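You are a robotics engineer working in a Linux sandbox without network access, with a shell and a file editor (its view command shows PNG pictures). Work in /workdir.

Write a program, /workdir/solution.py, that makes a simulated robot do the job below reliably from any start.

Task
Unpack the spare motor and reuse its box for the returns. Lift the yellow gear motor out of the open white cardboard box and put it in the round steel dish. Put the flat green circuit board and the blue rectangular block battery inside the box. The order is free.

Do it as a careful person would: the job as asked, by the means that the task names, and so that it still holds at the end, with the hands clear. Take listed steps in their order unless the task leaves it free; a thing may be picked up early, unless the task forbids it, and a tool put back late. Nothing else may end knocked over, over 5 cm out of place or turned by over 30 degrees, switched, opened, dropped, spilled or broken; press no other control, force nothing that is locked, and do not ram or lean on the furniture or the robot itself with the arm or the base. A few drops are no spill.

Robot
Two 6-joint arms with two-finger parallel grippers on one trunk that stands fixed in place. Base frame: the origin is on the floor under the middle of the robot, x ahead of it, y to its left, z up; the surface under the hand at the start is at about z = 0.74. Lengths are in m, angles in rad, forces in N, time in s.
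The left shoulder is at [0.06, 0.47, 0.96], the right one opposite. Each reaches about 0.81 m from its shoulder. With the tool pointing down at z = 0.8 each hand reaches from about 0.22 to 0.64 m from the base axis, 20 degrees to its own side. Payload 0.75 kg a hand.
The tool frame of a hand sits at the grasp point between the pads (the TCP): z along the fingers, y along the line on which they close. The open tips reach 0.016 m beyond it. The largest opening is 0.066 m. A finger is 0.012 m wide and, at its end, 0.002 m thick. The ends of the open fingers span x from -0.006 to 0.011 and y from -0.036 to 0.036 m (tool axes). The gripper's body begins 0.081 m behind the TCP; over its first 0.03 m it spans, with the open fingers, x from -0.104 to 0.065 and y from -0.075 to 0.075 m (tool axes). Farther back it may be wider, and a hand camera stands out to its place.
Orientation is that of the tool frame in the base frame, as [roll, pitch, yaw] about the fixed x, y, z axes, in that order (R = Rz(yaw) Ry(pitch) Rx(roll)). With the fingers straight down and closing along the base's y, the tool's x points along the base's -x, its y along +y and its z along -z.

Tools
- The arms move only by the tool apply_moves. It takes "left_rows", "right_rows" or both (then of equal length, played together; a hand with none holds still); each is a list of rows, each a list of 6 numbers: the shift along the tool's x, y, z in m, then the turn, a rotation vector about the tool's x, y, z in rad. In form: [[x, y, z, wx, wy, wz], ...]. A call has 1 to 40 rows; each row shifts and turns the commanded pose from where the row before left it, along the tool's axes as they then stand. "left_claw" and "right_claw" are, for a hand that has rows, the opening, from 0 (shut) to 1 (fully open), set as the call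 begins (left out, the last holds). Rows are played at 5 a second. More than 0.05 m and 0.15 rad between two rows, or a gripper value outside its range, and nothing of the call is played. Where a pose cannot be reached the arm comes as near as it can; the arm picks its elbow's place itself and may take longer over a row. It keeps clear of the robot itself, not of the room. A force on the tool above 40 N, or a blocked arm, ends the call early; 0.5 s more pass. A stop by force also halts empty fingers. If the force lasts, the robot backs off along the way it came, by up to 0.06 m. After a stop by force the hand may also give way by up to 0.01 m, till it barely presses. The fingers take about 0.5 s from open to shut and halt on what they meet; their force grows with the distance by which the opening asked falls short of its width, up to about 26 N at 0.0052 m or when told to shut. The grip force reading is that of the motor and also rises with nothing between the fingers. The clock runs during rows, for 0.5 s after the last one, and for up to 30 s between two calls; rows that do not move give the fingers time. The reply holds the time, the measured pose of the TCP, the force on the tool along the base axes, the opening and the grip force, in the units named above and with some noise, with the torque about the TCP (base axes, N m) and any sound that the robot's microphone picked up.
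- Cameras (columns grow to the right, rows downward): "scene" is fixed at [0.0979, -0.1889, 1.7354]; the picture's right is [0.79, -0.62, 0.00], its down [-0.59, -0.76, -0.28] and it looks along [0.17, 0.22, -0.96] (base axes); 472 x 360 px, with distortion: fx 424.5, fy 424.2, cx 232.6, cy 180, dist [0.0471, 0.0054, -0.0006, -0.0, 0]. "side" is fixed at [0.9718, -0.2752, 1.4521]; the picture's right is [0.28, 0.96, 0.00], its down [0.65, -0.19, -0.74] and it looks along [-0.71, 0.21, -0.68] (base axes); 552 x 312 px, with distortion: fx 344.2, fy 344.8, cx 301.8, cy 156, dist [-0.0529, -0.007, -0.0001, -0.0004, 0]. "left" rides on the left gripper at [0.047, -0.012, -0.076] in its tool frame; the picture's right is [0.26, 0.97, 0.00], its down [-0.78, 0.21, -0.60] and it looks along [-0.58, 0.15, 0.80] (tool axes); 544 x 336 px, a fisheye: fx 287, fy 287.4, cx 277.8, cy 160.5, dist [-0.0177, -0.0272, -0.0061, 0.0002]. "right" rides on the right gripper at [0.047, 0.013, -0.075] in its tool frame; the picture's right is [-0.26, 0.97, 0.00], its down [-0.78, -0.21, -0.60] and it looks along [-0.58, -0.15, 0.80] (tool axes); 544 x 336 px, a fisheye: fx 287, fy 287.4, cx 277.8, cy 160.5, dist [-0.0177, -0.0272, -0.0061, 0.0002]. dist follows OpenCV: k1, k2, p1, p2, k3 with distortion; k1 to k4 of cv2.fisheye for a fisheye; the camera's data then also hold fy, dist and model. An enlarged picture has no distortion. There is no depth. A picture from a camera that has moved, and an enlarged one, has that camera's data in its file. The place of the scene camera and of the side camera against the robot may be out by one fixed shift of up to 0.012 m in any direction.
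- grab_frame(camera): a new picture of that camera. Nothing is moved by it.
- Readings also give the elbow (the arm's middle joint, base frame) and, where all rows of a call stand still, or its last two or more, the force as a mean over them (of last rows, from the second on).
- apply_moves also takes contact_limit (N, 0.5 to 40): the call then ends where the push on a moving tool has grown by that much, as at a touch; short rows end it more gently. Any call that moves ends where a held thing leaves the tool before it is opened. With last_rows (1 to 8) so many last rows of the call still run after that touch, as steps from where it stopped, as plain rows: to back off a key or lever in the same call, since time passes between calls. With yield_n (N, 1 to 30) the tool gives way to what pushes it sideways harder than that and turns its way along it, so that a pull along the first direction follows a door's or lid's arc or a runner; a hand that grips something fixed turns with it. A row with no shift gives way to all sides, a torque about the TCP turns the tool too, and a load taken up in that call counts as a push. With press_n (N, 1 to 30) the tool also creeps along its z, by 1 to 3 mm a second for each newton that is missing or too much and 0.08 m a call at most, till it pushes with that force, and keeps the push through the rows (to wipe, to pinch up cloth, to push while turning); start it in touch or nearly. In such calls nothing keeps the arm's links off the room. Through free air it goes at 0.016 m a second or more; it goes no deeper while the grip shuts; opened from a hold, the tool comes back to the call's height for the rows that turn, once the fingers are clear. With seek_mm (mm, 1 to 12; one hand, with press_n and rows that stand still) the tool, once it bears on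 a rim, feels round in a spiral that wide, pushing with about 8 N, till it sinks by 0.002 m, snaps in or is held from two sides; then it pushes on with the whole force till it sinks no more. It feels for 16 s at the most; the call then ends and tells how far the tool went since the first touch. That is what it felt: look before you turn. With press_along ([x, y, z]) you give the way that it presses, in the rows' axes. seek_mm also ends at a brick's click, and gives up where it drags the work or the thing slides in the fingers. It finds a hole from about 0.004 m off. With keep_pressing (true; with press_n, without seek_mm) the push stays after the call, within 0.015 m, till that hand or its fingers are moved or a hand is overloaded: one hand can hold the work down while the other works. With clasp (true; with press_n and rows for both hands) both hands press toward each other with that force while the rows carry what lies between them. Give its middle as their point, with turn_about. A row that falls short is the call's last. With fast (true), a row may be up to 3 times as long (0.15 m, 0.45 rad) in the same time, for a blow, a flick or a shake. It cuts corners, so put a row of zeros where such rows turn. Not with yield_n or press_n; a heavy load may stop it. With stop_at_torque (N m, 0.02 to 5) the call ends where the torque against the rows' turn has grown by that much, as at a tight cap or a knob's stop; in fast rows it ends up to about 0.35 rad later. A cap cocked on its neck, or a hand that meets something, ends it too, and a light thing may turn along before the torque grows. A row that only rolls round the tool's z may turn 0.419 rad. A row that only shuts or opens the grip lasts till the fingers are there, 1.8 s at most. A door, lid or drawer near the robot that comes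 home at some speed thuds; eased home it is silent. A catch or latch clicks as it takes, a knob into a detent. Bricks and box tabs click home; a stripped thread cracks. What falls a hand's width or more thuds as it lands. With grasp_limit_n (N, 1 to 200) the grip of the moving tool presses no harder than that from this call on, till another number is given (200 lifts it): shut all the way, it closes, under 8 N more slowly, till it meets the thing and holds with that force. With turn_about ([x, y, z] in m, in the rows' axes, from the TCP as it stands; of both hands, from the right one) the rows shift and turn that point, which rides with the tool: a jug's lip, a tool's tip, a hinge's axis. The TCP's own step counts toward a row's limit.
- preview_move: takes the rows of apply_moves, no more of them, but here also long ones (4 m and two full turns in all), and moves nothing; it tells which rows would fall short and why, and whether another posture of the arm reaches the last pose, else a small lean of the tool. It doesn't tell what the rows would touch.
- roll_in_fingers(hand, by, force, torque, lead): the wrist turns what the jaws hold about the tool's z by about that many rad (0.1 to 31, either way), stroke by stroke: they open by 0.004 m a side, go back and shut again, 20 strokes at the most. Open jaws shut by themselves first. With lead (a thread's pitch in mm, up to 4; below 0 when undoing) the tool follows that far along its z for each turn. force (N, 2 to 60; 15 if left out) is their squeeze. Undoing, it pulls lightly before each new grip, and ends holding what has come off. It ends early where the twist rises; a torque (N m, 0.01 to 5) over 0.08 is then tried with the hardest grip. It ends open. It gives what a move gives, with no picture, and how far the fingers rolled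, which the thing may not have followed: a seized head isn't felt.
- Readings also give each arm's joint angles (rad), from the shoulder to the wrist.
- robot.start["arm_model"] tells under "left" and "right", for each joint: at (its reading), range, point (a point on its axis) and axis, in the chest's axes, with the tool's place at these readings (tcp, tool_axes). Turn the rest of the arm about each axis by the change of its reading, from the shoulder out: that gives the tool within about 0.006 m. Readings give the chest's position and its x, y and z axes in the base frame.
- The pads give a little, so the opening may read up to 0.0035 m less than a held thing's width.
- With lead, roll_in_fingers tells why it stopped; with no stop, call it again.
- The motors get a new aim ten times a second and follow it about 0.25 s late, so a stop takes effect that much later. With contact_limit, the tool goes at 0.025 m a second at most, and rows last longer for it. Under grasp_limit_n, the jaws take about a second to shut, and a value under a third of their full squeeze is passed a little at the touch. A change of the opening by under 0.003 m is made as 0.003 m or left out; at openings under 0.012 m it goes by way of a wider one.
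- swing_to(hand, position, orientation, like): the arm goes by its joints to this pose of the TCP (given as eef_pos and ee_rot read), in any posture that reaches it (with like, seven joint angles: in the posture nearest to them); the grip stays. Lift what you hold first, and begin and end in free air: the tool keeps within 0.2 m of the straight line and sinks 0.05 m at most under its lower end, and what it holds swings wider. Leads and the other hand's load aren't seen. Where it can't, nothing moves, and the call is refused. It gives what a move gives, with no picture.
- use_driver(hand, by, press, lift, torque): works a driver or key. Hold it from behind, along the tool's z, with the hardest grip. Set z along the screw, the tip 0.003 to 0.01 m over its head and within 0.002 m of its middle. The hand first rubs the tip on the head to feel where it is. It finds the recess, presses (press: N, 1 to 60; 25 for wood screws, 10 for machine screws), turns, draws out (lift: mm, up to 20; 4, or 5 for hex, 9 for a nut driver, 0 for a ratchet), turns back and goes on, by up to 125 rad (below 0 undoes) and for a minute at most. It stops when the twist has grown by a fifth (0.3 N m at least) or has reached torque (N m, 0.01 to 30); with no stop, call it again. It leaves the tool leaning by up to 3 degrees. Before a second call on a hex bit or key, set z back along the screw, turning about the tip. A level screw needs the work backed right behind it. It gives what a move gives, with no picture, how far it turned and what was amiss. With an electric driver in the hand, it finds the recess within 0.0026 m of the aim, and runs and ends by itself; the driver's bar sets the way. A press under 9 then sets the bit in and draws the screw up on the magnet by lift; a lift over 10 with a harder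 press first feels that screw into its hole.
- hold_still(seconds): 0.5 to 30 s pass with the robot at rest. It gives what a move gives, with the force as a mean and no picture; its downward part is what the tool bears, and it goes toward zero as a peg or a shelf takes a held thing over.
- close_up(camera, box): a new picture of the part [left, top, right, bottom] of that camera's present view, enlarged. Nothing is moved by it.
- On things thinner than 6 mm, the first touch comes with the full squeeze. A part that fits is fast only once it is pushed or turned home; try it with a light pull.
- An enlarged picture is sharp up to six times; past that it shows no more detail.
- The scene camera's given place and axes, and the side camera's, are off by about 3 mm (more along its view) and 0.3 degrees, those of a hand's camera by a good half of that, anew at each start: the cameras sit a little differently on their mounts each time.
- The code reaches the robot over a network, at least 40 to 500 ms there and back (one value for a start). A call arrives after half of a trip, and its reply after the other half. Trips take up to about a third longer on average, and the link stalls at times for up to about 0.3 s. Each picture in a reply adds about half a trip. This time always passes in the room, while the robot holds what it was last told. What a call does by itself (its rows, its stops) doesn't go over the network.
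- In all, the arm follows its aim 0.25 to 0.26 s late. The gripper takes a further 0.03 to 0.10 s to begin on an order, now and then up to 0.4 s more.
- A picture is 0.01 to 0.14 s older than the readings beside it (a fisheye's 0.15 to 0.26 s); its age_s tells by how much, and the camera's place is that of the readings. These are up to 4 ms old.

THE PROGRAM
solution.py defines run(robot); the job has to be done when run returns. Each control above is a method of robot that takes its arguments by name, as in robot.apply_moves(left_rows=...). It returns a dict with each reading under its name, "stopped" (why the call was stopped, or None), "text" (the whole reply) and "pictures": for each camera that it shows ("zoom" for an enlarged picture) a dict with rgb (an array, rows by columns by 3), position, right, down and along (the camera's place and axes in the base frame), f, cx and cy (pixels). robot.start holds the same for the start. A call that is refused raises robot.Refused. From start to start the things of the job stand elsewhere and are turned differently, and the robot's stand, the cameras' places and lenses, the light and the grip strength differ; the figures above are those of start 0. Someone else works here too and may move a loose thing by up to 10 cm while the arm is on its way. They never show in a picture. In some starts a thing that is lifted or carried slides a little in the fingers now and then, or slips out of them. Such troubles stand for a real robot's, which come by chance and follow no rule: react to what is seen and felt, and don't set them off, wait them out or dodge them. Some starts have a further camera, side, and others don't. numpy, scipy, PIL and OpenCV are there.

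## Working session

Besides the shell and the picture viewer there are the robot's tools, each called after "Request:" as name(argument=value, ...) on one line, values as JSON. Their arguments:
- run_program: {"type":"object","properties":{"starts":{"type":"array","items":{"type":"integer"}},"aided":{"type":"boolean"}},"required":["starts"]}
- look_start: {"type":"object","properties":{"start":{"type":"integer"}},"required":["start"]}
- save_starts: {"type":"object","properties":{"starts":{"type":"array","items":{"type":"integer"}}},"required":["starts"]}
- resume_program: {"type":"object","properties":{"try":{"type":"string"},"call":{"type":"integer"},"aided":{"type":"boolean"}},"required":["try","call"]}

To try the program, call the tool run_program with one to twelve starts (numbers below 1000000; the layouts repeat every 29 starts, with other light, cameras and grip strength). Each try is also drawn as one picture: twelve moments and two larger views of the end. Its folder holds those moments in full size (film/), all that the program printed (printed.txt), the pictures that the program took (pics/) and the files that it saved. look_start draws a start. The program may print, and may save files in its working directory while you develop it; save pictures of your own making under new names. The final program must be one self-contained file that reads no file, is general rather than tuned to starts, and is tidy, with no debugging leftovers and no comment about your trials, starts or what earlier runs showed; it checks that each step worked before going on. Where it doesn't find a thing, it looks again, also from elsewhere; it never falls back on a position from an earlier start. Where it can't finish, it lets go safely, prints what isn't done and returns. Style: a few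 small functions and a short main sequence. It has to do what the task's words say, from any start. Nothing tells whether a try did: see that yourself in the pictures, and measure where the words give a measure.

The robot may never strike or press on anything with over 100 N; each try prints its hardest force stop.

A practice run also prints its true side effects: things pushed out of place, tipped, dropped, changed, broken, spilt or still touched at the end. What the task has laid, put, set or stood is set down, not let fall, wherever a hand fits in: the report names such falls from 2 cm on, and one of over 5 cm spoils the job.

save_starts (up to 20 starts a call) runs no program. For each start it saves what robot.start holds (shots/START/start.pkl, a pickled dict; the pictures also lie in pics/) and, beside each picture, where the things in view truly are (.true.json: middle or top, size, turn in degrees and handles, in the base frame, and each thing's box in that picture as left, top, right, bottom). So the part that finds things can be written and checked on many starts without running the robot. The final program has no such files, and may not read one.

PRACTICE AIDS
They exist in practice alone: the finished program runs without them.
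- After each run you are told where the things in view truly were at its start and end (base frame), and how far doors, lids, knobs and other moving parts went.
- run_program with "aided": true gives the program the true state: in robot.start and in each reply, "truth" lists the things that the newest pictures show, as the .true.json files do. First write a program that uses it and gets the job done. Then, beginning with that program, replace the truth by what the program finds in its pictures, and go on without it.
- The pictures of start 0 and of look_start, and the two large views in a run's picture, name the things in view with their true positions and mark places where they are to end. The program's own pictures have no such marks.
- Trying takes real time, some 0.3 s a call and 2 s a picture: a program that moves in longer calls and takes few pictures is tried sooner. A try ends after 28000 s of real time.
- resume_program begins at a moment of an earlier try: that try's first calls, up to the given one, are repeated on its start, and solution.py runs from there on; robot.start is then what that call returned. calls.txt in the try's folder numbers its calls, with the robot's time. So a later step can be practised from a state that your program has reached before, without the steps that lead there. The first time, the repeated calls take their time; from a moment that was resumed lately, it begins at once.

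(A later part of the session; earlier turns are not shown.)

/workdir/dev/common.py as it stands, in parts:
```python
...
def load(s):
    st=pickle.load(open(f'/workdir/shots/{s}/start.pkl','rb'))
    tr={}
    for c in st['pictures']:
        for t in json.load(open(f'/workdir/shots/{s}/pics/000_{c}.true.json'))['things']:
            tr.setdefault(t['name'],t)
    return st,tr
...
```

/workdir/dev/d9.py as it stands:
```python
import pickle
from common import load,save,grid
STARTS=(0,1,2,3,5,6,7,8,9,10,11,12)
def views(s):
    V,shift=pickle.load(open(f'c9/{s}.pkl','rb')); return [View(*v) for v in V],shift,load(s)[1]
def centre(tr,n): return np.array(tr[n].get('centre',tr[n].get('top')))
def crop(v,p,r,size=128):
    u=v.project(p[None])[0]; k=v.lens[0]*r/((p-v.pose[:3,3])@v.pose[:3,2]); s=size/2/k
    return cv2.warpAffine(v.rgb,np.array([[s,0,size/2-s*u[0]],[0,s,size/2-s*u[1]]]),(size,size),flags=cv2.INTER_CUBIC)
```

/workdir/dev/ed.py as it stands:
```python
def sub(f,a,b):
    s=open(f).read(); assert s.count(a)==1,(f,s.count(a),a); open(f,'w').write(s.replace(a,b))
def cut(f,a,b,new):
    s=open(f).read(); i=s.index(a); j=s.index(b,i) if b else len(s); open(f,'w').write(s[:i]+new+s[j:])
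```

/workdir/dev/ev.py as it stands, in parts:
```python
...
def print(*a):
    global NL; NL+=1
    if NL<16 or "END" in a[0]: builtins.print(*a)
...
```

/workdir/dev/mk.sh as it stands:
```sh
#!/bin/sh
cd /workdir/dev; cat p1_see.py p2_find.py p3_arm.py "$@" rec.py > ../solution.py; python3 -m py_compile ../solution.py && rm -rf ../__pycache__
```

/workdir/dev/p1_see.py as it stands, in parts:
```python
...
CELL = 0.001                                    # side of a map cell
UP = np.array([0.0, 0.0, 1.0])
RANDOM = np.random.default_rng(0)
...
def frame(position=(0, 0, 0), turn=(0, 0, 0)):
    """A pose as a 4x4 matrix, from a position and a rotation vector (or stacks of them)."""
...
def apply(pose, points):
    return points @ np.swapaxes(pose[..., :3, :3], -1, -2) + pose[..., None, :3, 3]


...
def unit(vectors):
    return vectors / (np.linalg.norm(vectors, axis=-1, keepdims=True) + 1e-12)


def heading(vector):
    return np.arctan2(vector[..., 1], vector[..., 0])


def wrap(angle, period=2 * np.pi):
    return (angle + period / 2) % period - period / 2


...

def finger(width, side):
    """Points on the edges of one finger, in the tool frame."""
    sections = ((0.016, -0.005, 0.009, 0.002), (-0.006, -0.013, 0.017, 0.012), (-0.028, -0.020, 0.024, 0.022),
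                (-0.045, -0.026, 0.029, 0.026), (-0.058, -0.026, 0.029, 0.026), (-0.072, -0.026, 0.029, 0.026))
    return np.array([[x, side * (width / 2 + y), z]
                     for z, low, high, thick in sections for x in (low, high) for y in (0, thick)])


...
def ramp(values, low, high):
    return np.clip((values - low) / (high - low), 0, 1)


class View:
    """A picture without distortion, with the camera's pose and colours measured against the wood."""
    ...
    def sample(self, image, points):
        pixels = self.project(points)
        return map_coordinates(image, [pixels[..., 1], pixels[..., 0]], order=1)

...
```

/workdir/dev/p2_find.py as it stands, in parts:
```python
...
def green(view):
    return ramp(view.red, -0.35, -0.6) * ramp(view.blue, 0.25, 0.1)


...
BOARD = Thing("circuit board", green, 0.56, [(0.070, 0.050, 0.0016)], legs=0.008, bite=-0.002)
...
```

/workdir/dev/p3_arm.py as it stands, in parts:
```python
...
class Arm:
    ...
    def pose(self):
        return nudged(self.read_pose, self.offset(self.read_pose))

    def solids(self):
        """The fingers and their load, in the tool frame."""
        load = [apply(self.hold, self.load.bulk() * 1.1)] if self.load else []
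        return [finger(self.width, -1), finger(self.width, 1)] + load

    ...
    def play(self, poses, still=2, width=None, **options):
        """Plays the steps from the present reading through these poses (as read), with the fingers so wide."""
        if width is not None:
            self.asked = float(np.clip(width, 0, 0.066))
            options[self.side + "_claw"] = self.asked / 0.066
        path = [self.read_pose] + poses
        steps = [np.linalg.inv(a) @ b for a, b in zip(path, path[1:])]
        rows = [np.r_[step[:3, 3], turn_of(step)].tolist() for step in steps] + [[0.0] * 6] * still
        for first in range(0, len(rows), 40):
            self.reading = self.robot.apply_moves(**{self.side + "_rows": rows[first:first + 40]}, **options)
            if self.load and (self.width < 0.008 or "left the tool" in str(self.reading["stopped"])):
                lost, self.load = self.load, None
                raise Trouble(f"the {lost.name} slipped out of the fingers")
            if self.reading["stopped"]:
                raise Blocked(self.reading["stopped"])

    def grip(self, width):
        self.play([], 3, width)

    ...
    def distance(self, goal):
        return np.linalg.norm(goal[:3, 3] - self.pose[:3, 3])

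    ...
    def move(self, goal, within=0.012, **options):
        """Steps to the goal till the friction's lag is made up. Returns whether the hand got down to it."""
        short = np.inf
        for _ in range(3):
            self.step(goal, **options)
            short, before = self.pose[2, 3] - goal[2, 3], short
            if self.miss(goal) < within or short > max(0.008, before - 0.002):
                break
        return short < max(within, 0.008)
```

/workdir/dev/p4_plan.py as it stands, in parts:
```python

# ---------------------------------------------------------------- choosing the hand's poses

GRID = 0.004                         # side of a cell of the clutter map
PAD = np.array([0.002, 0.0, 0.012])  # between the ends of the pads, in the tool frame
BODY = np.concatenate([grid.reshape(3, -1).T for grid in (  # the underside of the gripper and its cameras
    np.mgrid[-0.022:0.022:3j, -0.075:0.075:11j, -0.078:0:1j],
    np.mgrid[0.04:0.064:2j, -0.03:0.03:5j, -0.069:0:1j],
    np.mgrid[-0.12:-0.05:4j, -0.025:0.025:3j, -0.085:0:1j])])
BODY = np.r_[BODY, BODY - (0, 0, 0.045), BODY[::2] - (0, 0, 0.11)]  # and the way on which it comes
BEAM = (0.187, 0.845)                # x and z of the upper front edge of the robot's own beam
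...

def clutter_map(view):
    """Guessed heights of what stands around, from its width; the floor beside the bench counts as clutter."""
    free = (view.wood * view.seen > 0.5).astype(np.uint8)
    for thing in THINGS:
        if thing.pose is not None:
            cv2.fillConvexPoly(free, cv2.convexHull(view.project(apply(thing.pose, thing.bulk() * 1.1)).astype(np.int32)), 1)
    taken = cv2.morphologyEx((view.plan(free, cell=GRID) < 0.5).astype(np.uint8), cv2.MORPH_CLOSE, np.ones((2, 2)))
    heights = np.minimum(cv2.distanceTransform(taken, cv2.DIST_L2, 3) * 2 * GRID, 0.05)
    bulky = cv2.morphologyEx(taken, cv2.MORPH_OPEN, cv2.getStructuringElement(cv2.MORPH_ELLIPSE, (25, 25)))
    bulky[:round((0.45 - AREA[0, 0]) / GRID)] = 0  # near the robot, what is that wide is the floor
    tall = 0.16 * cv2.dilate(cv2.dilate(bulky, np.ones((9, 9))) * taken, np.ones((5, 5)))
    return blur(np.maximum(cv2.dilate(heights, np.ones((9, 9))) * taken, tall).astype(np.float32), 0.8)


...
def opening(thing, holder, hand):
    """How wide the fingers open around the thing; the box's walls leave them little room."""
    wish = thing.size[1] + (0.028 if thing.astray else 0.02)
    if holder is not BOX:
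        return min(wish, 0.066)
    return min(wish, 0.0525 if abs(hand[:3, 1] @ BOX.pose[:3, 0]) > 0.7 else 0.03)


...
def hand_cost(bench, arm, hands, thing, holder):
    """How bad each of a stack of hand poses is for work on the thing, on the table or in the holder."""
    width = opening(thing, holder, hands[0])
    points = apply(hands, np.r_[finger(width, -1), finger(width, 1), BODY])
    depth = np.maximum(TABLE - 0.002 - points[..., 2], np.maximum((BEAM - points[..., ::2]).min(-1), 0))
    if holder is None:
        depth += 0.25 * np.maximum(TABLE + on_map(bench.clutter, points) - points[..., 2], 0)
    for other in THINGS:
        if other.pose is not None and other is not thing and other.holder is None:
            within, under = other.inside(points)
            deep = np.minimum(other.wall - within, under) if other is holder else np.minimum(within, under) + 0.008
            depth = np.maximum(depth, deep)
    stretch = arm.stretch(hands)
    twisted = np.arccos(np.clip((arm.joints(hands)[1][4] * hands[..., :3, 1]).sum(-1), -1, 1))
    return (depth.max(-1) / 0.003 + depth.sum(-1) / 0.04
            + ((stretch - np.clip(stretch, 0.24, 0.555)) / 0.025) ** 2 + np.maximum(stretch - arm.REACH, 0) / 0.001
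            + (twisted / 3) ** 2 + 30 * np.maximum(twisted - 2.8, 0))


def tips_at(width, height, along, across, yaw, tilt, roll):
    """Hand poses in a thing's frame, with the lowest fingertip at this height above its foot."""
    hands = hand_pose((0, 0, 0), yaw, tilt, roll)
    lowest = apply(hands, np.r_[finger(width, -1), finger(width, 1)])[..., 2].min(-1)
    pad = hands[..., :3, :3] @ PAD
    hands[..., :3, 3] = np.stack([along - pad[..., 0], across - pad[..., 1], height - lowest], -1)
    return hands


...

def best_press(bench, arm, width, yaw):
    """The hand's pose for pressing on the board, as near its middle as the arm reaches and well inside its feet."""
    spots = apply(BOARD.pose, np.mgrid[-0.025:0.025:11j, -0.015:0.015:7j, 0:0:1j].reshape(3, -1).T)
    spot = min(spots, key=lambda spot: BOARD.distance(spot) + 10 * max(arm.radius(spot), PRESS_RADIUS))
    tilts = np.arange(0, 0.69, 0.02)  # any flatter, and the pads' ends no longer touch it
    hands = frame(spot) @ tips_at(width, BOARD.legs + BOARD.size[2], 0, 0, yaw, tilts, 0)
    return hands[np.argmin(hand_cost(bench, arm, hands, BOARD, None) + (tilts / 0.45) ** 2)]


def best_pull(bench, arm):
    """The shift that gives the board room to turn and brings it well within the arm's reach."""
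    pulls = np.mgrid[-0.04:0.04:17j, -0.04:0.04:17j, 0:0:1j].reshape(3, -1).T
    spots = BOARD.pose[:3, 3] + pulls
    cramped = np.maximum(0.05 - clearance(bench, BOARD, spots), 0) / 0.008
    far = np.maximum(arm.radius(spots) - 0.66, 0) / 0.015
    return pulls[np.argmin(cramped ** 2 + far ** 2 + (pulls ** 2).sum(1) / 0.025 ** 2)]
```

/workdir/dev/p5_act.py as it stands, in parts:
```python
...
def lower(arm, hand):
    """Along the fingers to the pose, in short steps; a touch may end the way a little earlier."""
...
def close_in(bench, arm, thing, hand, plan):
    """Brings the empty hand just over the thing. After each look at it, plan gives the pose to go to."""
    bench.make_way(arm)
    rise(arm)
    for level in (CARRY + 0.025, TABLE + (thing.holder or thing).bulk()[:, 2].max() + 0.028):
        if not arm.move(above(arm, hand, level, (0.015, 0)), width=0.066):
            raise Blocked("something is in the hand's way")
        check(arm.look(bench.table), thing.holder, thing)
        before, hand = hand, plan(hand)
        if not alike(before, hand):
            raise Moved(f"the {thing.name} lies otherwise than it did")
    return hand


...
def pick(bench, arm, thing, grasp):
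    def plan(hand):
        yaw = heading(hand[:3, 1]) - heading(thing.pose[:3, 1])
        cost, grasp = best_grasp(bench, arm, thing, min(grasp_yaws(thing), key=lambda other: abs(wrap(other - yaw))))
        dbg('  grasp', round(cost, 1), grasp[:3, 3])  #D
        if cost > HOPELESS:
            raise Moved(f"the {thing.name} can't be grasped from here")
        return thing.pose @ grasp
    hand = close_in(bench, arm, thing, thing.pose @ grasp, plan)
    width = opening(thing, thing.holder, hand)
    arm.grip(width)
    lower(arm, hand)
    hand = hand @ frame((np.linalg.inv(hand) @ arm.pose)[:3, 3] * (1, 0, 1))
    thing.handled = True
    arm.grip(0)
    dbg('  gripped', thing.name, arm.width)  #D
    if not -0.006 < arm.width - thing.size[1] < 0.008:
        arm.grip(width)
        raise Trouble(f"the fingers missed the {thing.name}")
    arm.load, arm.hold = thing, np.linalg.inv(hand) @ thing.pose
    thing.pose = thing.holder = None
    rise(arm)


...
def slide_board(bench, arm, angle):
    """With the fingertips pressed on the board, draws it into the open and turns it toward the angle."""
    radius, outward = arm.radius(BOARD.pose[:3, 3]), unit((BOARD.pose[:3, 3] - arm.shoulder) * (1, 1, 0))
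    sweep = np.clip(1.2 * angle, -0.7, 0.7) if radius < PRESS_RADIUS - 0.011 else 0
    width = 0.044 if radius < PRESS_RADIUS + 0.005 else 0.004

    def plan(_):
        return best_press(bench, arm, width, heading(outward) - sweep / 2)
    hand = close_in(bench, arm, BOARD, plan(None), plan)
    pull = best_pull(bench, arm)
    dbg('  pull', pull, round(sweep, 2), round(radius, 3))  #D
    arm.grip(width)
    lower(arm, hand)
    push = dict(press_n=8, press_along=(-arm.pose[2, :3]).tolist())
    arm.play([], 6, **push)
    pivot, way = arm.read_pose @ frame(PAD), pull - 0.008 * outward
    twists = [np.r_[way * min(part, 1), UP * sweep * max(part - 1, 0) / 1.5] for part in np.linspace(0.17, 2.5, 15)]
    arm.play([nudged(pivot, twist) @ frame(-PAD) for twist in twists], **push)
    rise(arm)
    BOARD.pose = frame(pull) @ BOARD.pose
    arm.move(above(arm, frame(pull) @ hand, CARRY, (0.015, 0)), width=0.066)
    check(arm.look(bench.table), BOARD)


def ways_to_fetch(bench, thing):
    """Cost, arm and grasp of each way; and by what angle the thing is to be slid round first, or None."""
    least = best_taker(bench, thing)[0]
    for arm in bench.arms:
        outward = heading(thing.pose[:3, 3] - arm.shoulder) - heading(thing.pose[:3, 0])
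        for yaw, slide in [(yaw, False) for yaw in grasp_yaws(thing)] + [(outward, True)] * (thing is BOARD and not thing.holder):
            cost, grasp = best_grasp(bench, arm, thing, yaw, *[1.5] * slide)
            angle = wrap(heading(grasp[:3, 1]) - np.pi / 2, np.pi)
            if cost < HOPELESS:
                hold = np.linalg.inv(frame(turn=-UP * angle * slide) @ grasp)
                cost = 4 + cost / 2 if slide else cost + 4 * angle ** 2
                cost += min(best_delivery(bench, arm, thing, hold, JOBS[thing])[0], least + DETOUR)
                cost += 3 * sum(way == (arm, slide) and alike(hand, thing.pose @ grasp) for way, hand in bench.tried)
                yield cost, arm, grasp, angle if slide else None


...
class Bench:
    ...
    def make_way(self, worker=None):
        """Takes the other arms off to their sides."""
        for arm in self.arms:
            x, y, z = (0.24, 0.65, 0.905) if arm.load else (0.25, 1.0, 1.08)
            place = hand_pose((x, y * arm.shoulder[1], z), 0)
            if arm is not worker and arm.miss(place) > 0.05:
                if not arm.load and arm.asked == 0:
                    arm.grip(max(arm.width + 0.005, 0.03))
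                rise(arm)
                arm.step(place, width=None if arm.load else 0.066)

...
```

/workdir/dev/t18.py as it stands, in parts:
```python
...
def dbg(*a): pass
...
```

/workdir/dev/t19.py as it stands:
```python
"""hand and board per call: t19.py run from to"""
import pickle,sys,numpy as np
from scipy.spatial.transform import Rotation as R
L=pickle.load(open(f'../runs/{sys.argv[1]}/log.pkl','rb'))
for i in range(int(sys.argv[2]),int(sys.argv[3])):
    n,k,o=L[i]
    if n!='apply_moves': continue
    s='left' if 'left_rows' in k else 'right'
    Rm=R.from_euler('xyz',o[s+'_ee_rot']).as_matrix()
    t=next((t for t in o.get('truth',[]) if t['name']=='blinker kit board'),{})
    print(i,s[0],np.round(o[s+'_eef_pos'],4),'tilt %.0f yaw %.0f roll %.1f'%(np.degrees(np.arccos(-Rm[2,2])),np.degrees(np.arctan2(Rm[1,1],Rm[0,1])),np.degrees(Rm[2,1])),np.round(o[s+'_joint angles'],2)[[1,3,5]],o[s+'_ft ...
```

```bash
cd /workdir/dev; cat t18.py; grep -n 'locate box\|rim box' ../runs/039_start155/dbg.txt | head -3 | cut -c1-120; python3 t19.py 039_start155 69 81 | cut -c1-200
```

```text
"""board's ways and pulls on the stored scene views: t18.py <ds names>"""
import sys,pickle,PIL.Image as I
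exec(''.join(open(f).read() for f in('p1_see.py','p2_find.py','p3_arm.py','p4_plan.py','p5_act.py')))
def dbg(*a): pass
def compare(t): pass
class B: pass
for r in sys.argv[1:]:
    r=r.replace('s','_start'); R=B(); R.start=pickle.load(open('../runs/%s/log.pkl'%r,'rb'))[0][2]; b=Bench(R)
    V,C=pickle.load(open('ds/%s.pkl'%r,'rb')); v=View(*V[C[0]['i']])
    for t in THINGS: t.pose=t.holder=None
    for t in THINGS: search(v,t)
    b.clutter=clutter_map(v); MOTOR.pose=None; MOTOR.holder=DISH
    w=sorted(ways_to_fetch(b,BOARD),key=lambda w:w[0]); a=w[0][1]; p=best_pull(b,a)
    print(int(r[9:])%29,BOARD.pose[:2,3].round(3),'D %.3f'%a.radius(BOARD.pose[:3,3]),[('%.1f'%x[0],x[1].side[0],x[3] and round(np.degrees(x[3]))) for x in w[:3]],'pull',(p[:2]*1e3).round(),'gap %.0f>%.0f'%tuple(1e3*clearance(b,BOARD,BOARD.pose[:3,3]+np.array([0*p,p]))),flush=True)
3:   locate box [((1.0), [0.396, 0.008], None), ((0.16), [0.348, 0.151], None)]
29:   rim box 0.94 [ 0.3 -1.4  0.3]
37:   rim box 0.86 [0.7 0.2 0.6]
69 r [ 0.4718 -0.0717  0.9087] tilt 18 yaw 112 roll 5.2 [0.61 1.21 1.01] [-16.9, -17.8, -2.3] [0.532, -0.031, 0.746] -128.0 0  
71 r [ 0.5104 -0.0547  0.8003] tilt 17 yaw 111 roll 5.5 [0.91 1.02 0.91] [-19.7, -16.6, 3.6] [0.532, -0.031, 0.746] -128.0 0  
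73 r [ 0.5105 -0.0538  0.8   ] tilt 17 yaw 111 roll 6.0 [0.91 1.02 0.91] [-18.2, -16.1, 3.4] [0.532, -0.031, 0.746] -128.0 0  
74 r [ 0.5258 -0.0436  0.7957] tilt 18 yaw 112 roll 6.2 [0.99 0.89 0.95] [-24.5, -20.6, 2.2] [0.532, -0.031, 0.746] -128.0 0  
75 r [ 0.5306 -0.0442  0.7855] tilt 18 yaw 112 roll 6.1 [1.02 0.85 0.96] [-24.4, -21.4, 3.8] [0.532, -0.031, 0.746] -128.0 0  
76 r [ 0.5335 -0.0422  0.7769] tilt 18 yaw 112 roll 6.1 [1.06 0.8  0.97] [-20.8, -18.8, 3.4] [0.532, -0.031, 0.746] -128.0 0  
77 r [ 0.5349 -0.0416  0.7746] tilt 18 yaw 112 roll 6.3 [1.07 0.8  0.96] [-2.1, -2.9, 0.7] [0.532, -0.031, 0.746] -128.0 0  STOP
78 r [ 0.538  -0.0386  0.7743] tilt 19 yaw 111 roll 6.7 [1.07 0.8  0.94] [-20.2, -19.2, 10.5] [0.532, -0.031, 0.746] -128.0 0 press 
79 r [ 0.534  -0.0371  0.7745] tilt 20 yaw 147 roll 6.7 [1.11 0.72 1.03] [-22.8, -17.1, 13.5] [0.529, -0.029, 0.746] -117.0 0 press 
80 r [ 0.5342 -0.0373  0.7748] tilt 21 yaw 147 roll 6.6 [1.11 0.73 1.02] [10.8, 8.9, 0.2] [0.53, -0.029, 0.746] -116.0 0  
```

```bash
cd /workdir/runs/039_start155; ls film; python3 - <<'EOF'
import cv2,glob,numpy as np
fs=sorted(glob.glob('film/*.png'))
ims=[cv2.imread(f) for f in fs[4:8]]
print([i.shape for i in ims])
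ims=[cv2.resize(i,None,fx=600/i.shape[1],fy=600/i.shape[1]) for i in ims]
cv2.imwrite('/workdir/dev/h.png',np.vstack([np.hstack(ims[:2]),np.hstack(ims[2:])]))
EOF
sed -n '69,82p' calls.txt | cut -c1-60
```

```text
00_0s.png
01_21s.png
02_50s.png
03_62s.png
04_81s.png
05_97s.png
06_121s.png
07_143s.png
08_178s.png
09_199s.png
10_240s.png
11_270s.png
[(400, 640, 3), (400, 640, 3), (400, 640, 3), (400, 640, 3)]
69 111.2 s apply_moves
70 111.3 s grab_frame
71 114.2 s apply_moves
72 114.2 s grab_frame
73 116.1 s apply_moves
74 117.3 s apply_moves
75 118.3 s apply_moves
76 119.3 s apply_moves
77 120.7 s apply_moves
78 122.4 s apply_moves
79 126.4 s apply_moves
80 127.4 s apply_moves
81 128.5 s apply_moves
82 129.2 s apply_moves
```

View /workdir/runs/039_start155/film/06_121s.png

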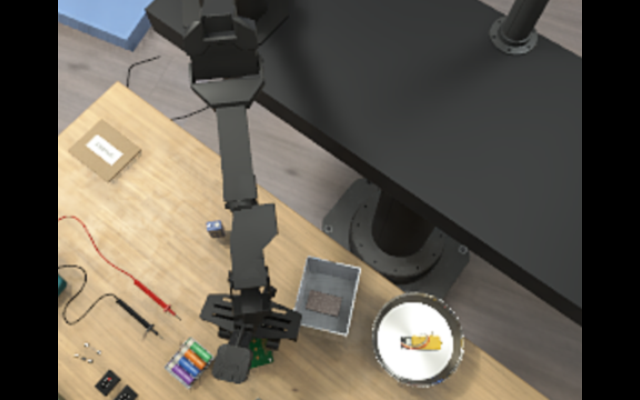

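```bash
cd /workdir/dev; cat ds.py | head -40; cat ed.py; ls ds | wc -l; ls ds | sed 's/_start/s/;s/.pkl//' | tr '\n' ' '; nproc
```

```text
"""replays runs and stores the cases of locate / follow_rim / shows_inside with the truth -> ds/<run>.pkl"""
import sys,pickle,os,numpy as np
def build(run):
    d='/workdir/runs/'+run; src=open(d+'/solution.py').read(); L=pickle.load(open(d+'/log.pkl','rb'))
    os.makedirs('/tmp/rp/'+run,exist_ok=True); os.chdir('/tmp/rp/'+run)
    G={'__name__':'sol'}; exec(src,G)
    class Fake:
        start=L[0][2]; Refused=RuntimeError; i=0
        def __getattr__(s,n):
            def f(**k):
                Fake.i+=1; assert L[Fake.i][0]==n,(Fake.i,n); return L[Fake.i][2]
            return f
    V={}; C=[]; depth=[0]
    def hook(name):
        if name not in G: return
        old=G[name]
        def new(view,thing,*a):
            if Fake.i not in V: V[Fake.i]=(view.rgb,view.seen>.5,view.lens,view.pose.copy())
            tr={}
            for n,k,o in L[:Fake.i+1]:
                for t in o.get('truth') or []: tr[t['name']]=t
            if not depth[0]: C.append(dict(fn=name if name!='follow' else 'follow_rim' if thing.name in('box','dish') else 'locate',i=Fake.i,thing=thing.name,args=[None if thing.pose is None else thing.pose[:3,3].copy()] if name in('follow','locate') else [getattr(x,'name',x) for x in a],state={t.name:(None if t.pose is None else t.pose.copy(),t.size) for t in G['THINGS']},truth={k:tr.get(v) for k,v in G['_NAMES'].items()}))
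            depth[0]+=1
            try: return old(view,thing,*a)
            finally: depth[0]-=1
        G[name]=new
    for n in('follow_rim','follow','locate','shows_inside'): hook(n)
    try: G['_run'](G['_Rec'](Fake()))
    except Exception as e: print(run,'ended',repr(e))
    pickle.dump((V,C),open('/workdir/dev/ds/%s.pkl'%run,'wb')); print(run,len(V),len(C))
for r in sys.argv[1:]: build(r)
def sub(f,a,b):
    s=open(f).read(); assert s.count(a)==1,(f,s.count(a),a); open(f,'w').write(s.replace(a,b))
def cut(f,a,b,new):
    s=open(f).read(); i=s.index(a); j=s.index(b,i) if b else len(s); open(f,'w').write(s[:i]+new+s[j:])
58
010s0 011s1 011s2 011s3 011s9 013s0 013s12 013s2 013s4 016s12 016s13 016s14 016s16 016s26 020s1 020s10 020s11 020s16 020s3 020s5 020s6 020s7 020s8 020s9 021s15 021s17 021s18 021s19 021s20 021s21 021s22 021s23 021s24 021s25 021s27 021s28 022s0 022s12 022s19 022s2 022s21 022s22 022s23 022s24 022s25 022s4 023s59 023s61 023s66 023s70 023s71 023s72 023s73 023s74 023s81 023s84 023s85 023s86 2
```

```bash
cd /workdir/dev; time (python3 ds.py 039_start155 039_start163 039_start147 039_start165 & python3 ds.py 036_start119 030_start106 039_start150 039_start151; wait); cp p4_plan.py p4_039.py; cp p5_act.py p5_039.py
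SET="039s155 039s163 039s147 039s165 039s150 039s151 020s1 020s10 020s11 020s16 020s3 020s5 020s6 020s7 020s8 020s9 021s15 021s17 021s18 021s19 021s20 021s21 021s22 021s23 021s24 021s25 021s27 021s28 022s0 022s12 022s2 022s4 023s71 023s72 023s84"; echo $SET > set.txt; time python3 t18.py $SET > before.txt; wc -l before.txt
```

```text
Trouble: the box doesn't show where it was.
039_start155 18 25
Trouble: the circuit board doesn't show where it was.
Trouble: the circuit board slipped out of the fingers.
Trouble: the circuit board can't be found.
Trouble: the circuit board can't be found.
Trouble: the circuit board can't be found.
Not done: the circuit board isn't in the box.
039_start163 55 105
Trouble: the circuit board lies otherwise than it did.
039_start147 20 26
Trouble: the circuit board lies otherwise than it did.
039_start165 15 21
Trouble: the circuit board lies otherwise than it did.
Trouble: the fingers missed the circuit board.
Not done: the circuit board isn't in the box.
036_start119 50 58
Trouble: the circuit board lies otherwise than it did.
Trouble: something is in the hand's way.
Trouble: something is in the hand's way.
Trouble: something is in the hand's way.
Trouble: something is in the hand's way.
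Trouble: something is in the hand's way.
Not done: the circuit board isn't in the box.
030_start106 50 66
039_start150 16 22
Trouble: something is in the hand's way.
Trouble: something is in the hand's way.
039_start151 17 25
35 before.txt
real	4m7.128s
user	7m29.041s
sys	0m3.413s

real	5m23.941s
user	5m18.898s
sys	0m4.680s
```

```bash
cd /workdir/dev; python3 - <<'EOF'
from ed import *
f='p4_plan.py'
sub(f,'''GRID = 0.004                         # side of a cell of the clutter map
PAD = np.array([0.002, 0.0, 0.012])  # between the ends of the pads, in the tool frame
''','''GRID = 0.004                             # side of a cell of the clutter map
BEAM = (0.187, 0.845)                    # x and z of the upper front edge of the robot's own beam
PRESS_RADIUS = 0.708                     # how far from the shoulder the pads can press on the board
PAD = np.array([0.002, 0.0, 0.012])      # between the ends of the pads, in the tool frame
LOOKOUT = np.array([0.015, 0.0, -0.04])  # from where the open hand takes a last look, in the tool frame
''')
cut(f,'BODY = np.r_[BODY, BODY - (0, 0, 0.045)','\n\ndef clutter_map','''BODY = np.r_[BODY, BODY + LOOKOUT, BODY[::2] - (0, 0, 0.11)]  # and the way on which it comes
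''')
sub(f,'''    width = opening(thing, holder, hands[0])
    points = apply(hands, np.r_[finger(width, -1), finger(width, 1), BODY])
''','''    solids = [BODY, *fingers(opening(thing, holder, hands[0]))]
    points = apply(hands, np.concatenate(solids if holder else solids + [*fingers(OPEN) + LOOKOUT]))
''')
sub(f,'np.r_[finger(width, -1), finger(width, 1)])[..., 2]','np.concatenate(fingers(width)))[..., 2]')
sub(f,'return min(wish, 0.066)','return min(wish, OPEN)')
cut(f,'def best_press(','def best_pull','')
open(f,'a').write('''

def best_slide(bench, arm, angle):
    """How to slide the board round by about the angle: the cost, the hand's pose and opening, the shift and the turn."""
    radius, outward = arm.radius(BOARD.pose[:3, 3]), heading(BOARD.pose[:3, 3] - arm.shoulder)
    width = 0.044 if radius < PRESS_RADIUS + 0.005 else 0.004
    sweep = np.clip(1.2 * angle, -0.7, 0.7) if radius < PRESS_RADIUS - 0.011 else 0
    spots = apply(BOARD.pose, np.mgrid[-0.025:0.025:11j, -0.015:0.015:7j, 0:0:1j].reshape(3, -1).T)  # well inside its feet
    spot = min(spots, key=lambda spot: BOARD.distance(spot) + 10 * max(arm.radius(spot), PRESS_RADIUS))
    yaws, tilts = np.mgrid[-0.7:0.71:0.1, 0:0.69:0.02].reshape(2, -1)  # any flatter, and the pads' ends don't touch
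    hands = tips_at(width, BOARD.legs + BOARD.size[2], 0, 0, outward - sweep / 2 + yaws, tilts, 0)
    pull = best_pull(bench, arm)
    costs = np.maximum(*(hand_cost(bench, arm, end @ hands, BOARD, None) for end in (frame(spot), frame(spot + pull, UP * sweep))))
    best = np.argmin(costs + (tilts / 0.45) ** 2 + (yaws / 0.4) ** 2)
    return costs[best], frame(spot) @ hands[best], width, pull, sweep
''')
f='p1_see.py'
cut(f,'def finger(width, side):','\n\n# ------','''def fingers(width):
    """Points on the edges of each finger, in the tool frame."""
    sections = ((0.016, -0.005, 0.009, 0.002), (-0.006, -0.013, 0.017, 0.012), (-0.028, -0.020, 0.024, 0.022),
                (-0.045, -0.026, 0.029, 0.026), (-0.058, -0.026, 0.029, 0.026), (-0.072, -0.026, 0.029, 0.026))
    points = np.array([[x, width / 2 + y, z] for z, low, high, thick in sections for x in (low, high) for y in (0, thick)])
    return np.array([points * (1, -1, 1), points])
''')
sub(f,'UP = np.array','OPEN = 0.066                                    # the fingers\' largest opening\nUP = np.array')
f='p3_arm.py'
sub(f,'return [finger(self.width, -1), finger(self.width, 1)] + load','return [*fingers(self.width), *load]')
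sub(f,'np.clip(width, 0, 0.066)','np.clip(width, 0, OPEN)')
sub(f,'self.asked / 0.066','self.asked / OPEN')
sub(f,'short > max(0.008, before - 0.002)','short > max(0.012, before - 0.002)')
f='p5_act.py'
cut(f,'    radius, outward = arm.radius(BOARD','    arm.grip(width)\n    lower(arm, hand)\n    push','''    def plan(_):
        return best_slide(bench, arm, angle)[1]
    close_in(bench, arm, BOARD, plan(None), plan)
    _, hand, width, pull, sweep = best_slide(bench, arm, angle)
    dbg('  pull', pull, round(sweep, 2), round(arm.radius(BOARD.pose[:3, 3]), 3), round(_, 1))  #D
''')
sub(f,'pull - 0.008 * outward','pull - 0.008 * unit((hand[:3, 3] - arm.shoulder) * (1, 1, 0))')
sub(f,'''                cost = 4 + cost / 2 if slide else cost + 4 * angle ** 2
''','''                cost = 4 + max(cost, best_slide(bench, arm, angle)[0]) / 2 if slide else cost + 4 * angle ** 2
''')
s=open(f).read().replace('width=0.066','width=OPEN').replace('else 0.066','else OPEN').replace('(0.015, 0))','LOOKOUT[:2])'); open(f,'w').write(s)
EOF
grep -n '0\.066\|finger(' p[1-5]_[sfap]*[a-z].py | grep -v old; cat >> t18.py <<'EOF'
    for x in w[:2]:
        if x[3] is not None:
            c,h,wd,pl,sw=best_slide(b,x[1],x[3]); print('      slide',x[1].side[0],'cost %.1f tilt %.0f dyaw %.0f'%(c,np.degrees(np.arccos(-h[2,2])),np.degrees(wrap(heading(h[:3,1])-np.pi/2-heading(BOARD.pose[:3,3]-x[1].shoulder)+sw/2))))
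EOF
set -- $(cat set.txt); python3 t18.py ${@:1:18} > a1.txt & python3 t18.py ${@:19} > a2.txt; wait; cat a1.txt a2.txt > after.txt
python3 - <<'EOF'
import re
B=open('/workdir/dev/before.txt').read().splitlines(); A=re.sub(r'\n +slide',' | slide',open('/workdir/dev/after.txt').read()).splitlines()
c=lambda s: re.sub(r"[',]|None",'',s[s.index('[('):s.index(' pull')])
for b,a in zip(B,A): print(b.split()[0],c(b),'->',c(a),a[a.index('|'):] if '|' in a else '')
EOF
```

```text
p1_see.py:12:OPEN = 0.066                                    # the fingers' largest opening
10 [(7.8 r 30) (7.9 r ) (13.7 l 80)] -> [(7.8 r 30) (7.9 r ) (18.3 r )] | slide r cost 1.2 tilt 34 dyaw 34
18 [(9.2 r -46) (9.8 l 48) (18.0 l )] -> [(9.1 r -46) (9.9 l 48) (18.4 l )] | slide r cost 1.6 tilt 38 dyaw 0 | slide l cost 0.4 tilt 37 dyaw 6
2 [(5.5 r ) (8.3 r 0) (10.6 l )] -> [(5.2 r ) (7.8 r 42) (10.7 l -62)] | slide r cost 1.5 tilt 30 dyaw -11
20 [(3.7 r ) (6.9 r 10) (15.5 r )] -> [(3.7 r ) (6.9 r 10) (15.5 r )] | slide r cost 0.2 tilt 29 dyaw 0
5 [(6.6 l ) (7.8 l 34) (16.7 r -60)] -> [(6.6 l ) (7.8 l 34) (17.0 r -61)] | slide l cost 0.3 tilt 33 dyaw 0
6 [(2.3 l ) (5.8 l -4) (14.3 l )] -> [(2.3 l ) (5.8 l -4) (14.3 l )] | slide l cost 0.1 tilt 22 dyaw 0
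1 [(9.2 l -64) (20.4 r 17) (29.5 r )] -> [(9.2 l -64) (25.4 r 17) (29.5 r )] | slide l cost 0.4 tilt 36 dyaw -6 | slide r cost 30.3 tilt 39 dyaw 0
10 [(8.0 r ) (8.9 r 26) (15.5 l 53)] -> [(8.0 r ) (8.9 r 26) (18.9 r )] | slide r cost 2.0 tilt 37 dyaw 29
11 [(8.6 l 49) (10.2 r -40) (15.1 l )] -> [(8.6 l 49) (11.5 r -40) (15.3 l )] | slide l cost 0.3 tilt 34 dyaw 6 | slide r cost 6.6 tilt 37 dyaw 6
16 [(11.3 l 57) (20.6 l ) (21.3 r -46)] -> [(11.3 l 57) (21.0 l ) (22.8 r -47)] | slide l cost 0.4 tilt 37 dyaw 0
3 [(9.7 r -33) (15.7 r ) (25.1 l 65)] -> [(9.7 r -34) (16.0 r ) (28.1 l 66)] | slide r cost 1.2 tilt 37 dyaw 0
5 [(7.5 l ) (8.1 l 35) (18.9 r -61)] -> [(7.5 l ) (8.1 l 35) (19.2 r -62)] | slide l cost 0.2 tilt 33 dyaw 6
6 [(2.2 l ) (5.7 l -9) (15.3 l )] -> [(2.2 l ) (5.7 l -9) (15.3 l )] | slide l cost 0.1 tilt 22 dyaw 0
7 [(7.3 r 45) (8.4 r ) (24.1 r )] -> [(7.3 r 45) (8.3 r ) (24.1 r )] | slide r cost 0.2 tilt 31 dyaw 0
8 [(10.4 r 70) (21.3 l -30) (33.8 r )] -> [(10.0 r 55) (28.5 l -30) (34.4 r )] | slide r cost 1.1 tilt 36 dyaw 0 | slide l cost 36.6 tilt 39 dyaw 0
9 [(2.4 r ) (4.6 r ) (5.5 r 79)] -> [(2.5 r ) (4.6 r ) (5.5 r 79)] 
15 [(8.2 l ) (9.2 l -24) (11.3 r 64)] -> [(8.2 l ) (9.2 l -24) (11.3 r 64)] | slide l cost 0.5 tilt 37 dyaw -6
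17 [(8.4 r -64) (20.3 l 37) (42.5 r )] -> [(8.4 r -64) (23.4 l 37) (42.5 r )] | slide r cost 0.6 tilt 33 dyaw -6 | slide l cost 26.4 tilt 39 dyaw 0
18 [(8.6 l 45) (11.0 r -41) (15.6 l )] -> [(8.6 l 45) (11.0 r -39) (15.8 l )] | slide l cost 0.3 tilt 34 dyaw 6 | slide r cost 1.9 tilt 39 dyaw 6
19 [(7.6 r -61) (9.0 l 23) (10.9 l )] -> [(7.6 r -63) (8.9 l 23) (11.0 l )] | slide r cost 1.4 tilt 32 dyaw -6 | slide l cost 0.3 tilt 37 dyaw -6
20 [(3.8 r ) (6.9 r 11) (15.5 r )] -> [(3.8 r ) (6.9 r 11) (15.4 r )] | slide r cost 0.1 tilt 30 dyaw 0
21 [(2.1 r ) (3.2 r ) (4.8 r 54)] -> [(2.1 r ) (3.2 r ) (4.8 r 54)] 
22 [(1.6 l ) (1.6 l ) (4.7 l 60)] -> [(1.6 l ) (1.6 l ) (4.6 l 60)] 
23 [(5.0 r -36) (8.9 r ) (9.2 r )] -> [(5.0 r -36) (9.0 r ) (9.2 r )] | slide r cost 0.1 tilt 25 dyaw -6
24 [(1.9 r ) (4.3 r ) (5.1 r 33)] -> [(1.9 r ) (4.4 r ) (5.1 r 33)] 
25 [(4.9 l ) (7.5 l -20) (16.4 l )] -> [(4.9 l ) (7.5 l -20) (16.4 l )] | slide l cost 0.1 tilt 31 dyaw -6
27 [(9.7 l -34) (10.1 l ) (11.6 r 57)] -> [(9.7 l -34) (10.1 l ) (11.6 r 56)] | slide l cost 0.5 tilt 38 dyaw -6
28 [(7.4 l 83)] -> [(7.4 l 83)] | slide l cost 0.2 tilt 31 dyaw 0
0 [(8.8 r ) (9.0 r -15) (26.3 r )] -> [(8.7 r -23) (8.9 r ) (26.3 r )] | slide r cost 0.3 tilt 37 dyaw -6
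12 [(5.0 r 83) (14.3 r ) (16.0 r )] -> [(5.0 r 83) (14.2 r ) (15.9 r )] | slide r cost 0.1 tilt 28 dyaw -6
2 [(5.6 r ) (7.9 r 38) (10.7 l -62)] -> [(6.1 r ) (7.9 r 41) (10.7 l -62)] | slide r cost 2.4 tilt 28 dyaw 6
4 [(5.3 r ) (5.9 r -46) (10.4 l 42)] -> [(5.5 r ) (5.9 r -46) (10.4 l 42)] | slide r cost 0.1 tilt 28 dyaw 6
13 [(0.9 r ) (4.5 r 42) (5.9 r )] -> [(0.9 r ) (4.5 r 42) (5.9 r )] | slide r cost 0.1 tilt 9 dyaw 0
14 [(11.2 l 50) (20.0 r -48) (36.5 l )] -> [(11.2 l 50) (20.7 r -47) (36.8 l )] | slide l cost 1.1 tilt 39 dyaw -11 | slide r cost 21.0 tilt 39 dyaw 0
26 [(5.0 r ) (6.1 r -46) (9.9 l 44)] -> [(5.2 r ) (6.1 r -46) (9.9 l 44)] | slide r cost 0.1 tilt 28 dyaw 6
```

```bash
cd /workdir/dev; cat > t22.py <<'EOF'
import sys,pickle,glob
exec(open('p1_see.py').read()+open('p2_find.py').read())
def dbg(*a): pass
for f in sorted(glob.glob('ds/0[23]*.pkl')):
    V,C=pickle.load(open(f,'rb')); seen=set()
    for c in C:
        v=V[c['i']]; t=c['truth']['circuit board']
        if v[0].shape[1]==680 or c['thing']!='circuit board' or t is None: continue
        key=tuple(np.round(t['centre'],2))
        if key in seen: continue
        seen.add(key)
        b=next(c2 for c2 in C if c2['state']['box'][0] is not None); sh=b['state']['box'][0][:2,3]-b['truth']['box']['centre'][:2]
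        view=View(*v); P=apply(frame((*(np.array(t['centre'][:2])+sh),.749),UP*np.radians(t['yaw'])),np.mgrid[-.028:.028:15j,-.018:.018:11j,0:0:1j].reshape(3,-1).T)
        r,bl,g=view.sample(view.red,P),view.sample(view.blue,P),view.sample(green(view),P)
        if g.mean()<.7: print(f[3:-4],c['i'],t['tilt'],'red',np.percentile(r,[25,50,75]).round(2),'blue',np.percentile(bl,[25,50,75]).round(2),'light',np.median(view.sample(view.light,P)).round(2),'green',g.mean().round(2))
EOF
python3 t22.py
```

```text
039_start151 8 0 red [-0.71 -0.54 -0.44] blue [-0.17 -0.07 -0.01] light -0.12 green 0.65
039_start163 148 174 red [-0.42 -0.4  -0.37] blue [0.   0.02 0.03] light -0.21 green 0.26
```

```bash
cd /workdir/dev; cat > /tmp/pg.py <<'EOF'
def green(view):
    return ramp(view.red, -0.24, -0.38) * ramp(view.red + view.blue, -0.15, -0.35) * ramp(view.blue, 0.25, 0.1)
BOARD.colour=green
EOF
time ( python3 t9.py board 02 03 > o1.txt & PATCH=/tmp/pg.py python3 t9.py board 02 03 > o2.txt; wait ); cut -c1-1500 o1.txt; echo; cut -c1-1500 o2.txt
```

```text
020s7:81 0.00/0.53(0,0) | 021s24:114S 0.42/0.28(10,0) | 022s12:113 0.89/0.52(3,0) | 023s81:75 0.59/0.00(17,2)
board 257 true p5,25,50 [0.8  0.86 0.89] false p50,90,max [0.21 0.41 0.53] err p50,90 [[1.8, 0.3], [3.3, 0.9]]

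020s3:69 0.88/0.56(2,0) | 020s7:81 0.00/0.53(0,0) | 021s17:82 0.93/0.53(1,0) | 021s20:72 0.90/0.58(2,0) | 021s24:114S 0.38/0.30(10,4) | 022s12:113 0.87/0.56(3,1) | 023s61:74 0.91/0.55(1,0) | 023s81:75 0.61/0.00(17,2) | 036s119:73 0.91/0.54(2,0) | 039s165:73 0.89/0.59(3,0)
board 257 true p5,25,50 [0.8  0.87 0.9 ] false p50,90,max [0.26 0.44 0.59] err p50,90 [[1.6, 0.3], [3.3, 0.8]]
real	1m31.013s
user	2m49.597s
sys	0m6.969s
```

```bash
cd /workdir/dev; ./mk.sh p4_plan.py p5_act.py
```

```text
(no output)
```

Request:
run_program(starts=[155], aided=true)

```text
start 155: the program ran to its end; ended at 221 s after 155 calls; force stops 0; side effects: none; picture: runs/040_start155/film.png
truly, at the start (base frame, m): gear motor middle [0.401, 0.008, 0.766], turned -163.0 degrees; parts dish top [0.36, 0.177, 0.754], turned -82.0 degrees; blinker kit board middle [0.532, -0.031, 0.746], turned -128.0 degrees; spares box middle [0.404, 0.007, 0.788], turned -163.0 degrees; block battery middle [0.421, -0.216, 0.764], turned 137.0 degrees; steel parts dish middle [0.36, 0.177, 0.761], turned -82.0 degrees; foam pad middle [0.404, 0.007, 0.748], turned -163.0 degrees; soldering iron middle [0.606, 0.136, 0.78], turned -90.0 degrees; red probe middle [0.578, -0.215, 0.745], turned -90.0 degrees; green rechargeable cell middle [0.596, -0.1, 0.748], turned -90.0 degrees; iron stand middle [0.605, 0.122, 0.763], turned -90.0 degrees
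truly, at the end (base frame, m): gear motor middle [0.356, 0.185, 0.766], turned -137.0 degrees; parts dish top [0.36, 0.177, 0.754], turned -82.0 degrees; blinker kit board middle [0.408, 0.018, 0.753], turned -74.0 degrees; spares box middle [0.406, 0.011, 0.788], turned -163.0 degrees; block battery middle [0.379, -0.001, 0.76], turned -74.0 degrees; spares box lid middle [0.43, -0.5, 0.744], turned -90.0 degrees; microfibre cloth middle [0.439, 0.657, 0.761], its own corners [[0.484, 0.761, 0.743], [0.52, 0.645, 0.743], [0.389, 0.528, 0.743], [0.439, 0.717, 0.804]], 28% lying open; motor axle middle [0.334, 0.191, 0.763], turned to -0.0 degrees (shut 0.0, open 360.0)
truly, parts that move: motor axle turns from 0 (shut) to 360 (open) degrees: -0 at the start, -0 to -0 on the way, -0 at the end
```

```bash
cd /workdir/dev; python3 ev.py 040 | cut -c1-200; grep 'ways\|pull' ../runs/040_start155/dbg.txt | cut -c1-160
```

```text
040_start155 156
  hold motor@39 w21.5 f21 rel[15.  2. 12.]: 45:[12.  4. 11.] t1 55:[14.  2. 10.] t1 end 62 26s 
  hold board@80 w49.1 f21 rel[ 8. 12. 28.]: 86:[ 7. 10. 29.] t0 88:[ 4. -2. 29.] t21 90:[ 3. -2. 31.] t20 end 104 28s 
  hold batt@127 w16.8 f21 rel[ 6.  0. 11.]: 132:[ 2.  2. 13.] t0 133:[-1. -3. 22.] t11 138:[ 0. -2. 24.] t9 end 148 27s 
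  moved board calls 147 148 by 4mm -1deg to [0.408, 0.018, 0.753] 1 hand 54>51mm
  moved batt calls 150 151 by 34mm -1deg to [0.379, -0.001, 0.76] 120 hand 34>71mm
  END {'motor': ([0.356, 0.185, 0.766], 0), 'board': ([0.408, 0.018, 0.753], 4), 'box': ([0.406, 0.011, 0.788], 0), 'batt': ([0.379, -0.001, 0.76], 121), 'dish': ([0.36, 0.177, 0.761], 0)}
ways motor [((0.1), 'left', None), ((0.9), 'left', None), ((6.0), 'right', None), ((6.7), 'right', None)]
ways circuit board [((8.4), 'right', None), ((8.9), 'right', 29), ((18.9), 'right', None), ((21.9), 'left', 76)]
ways battery [((0.6), 'right', None), ((0.8), 'right', None)]
```

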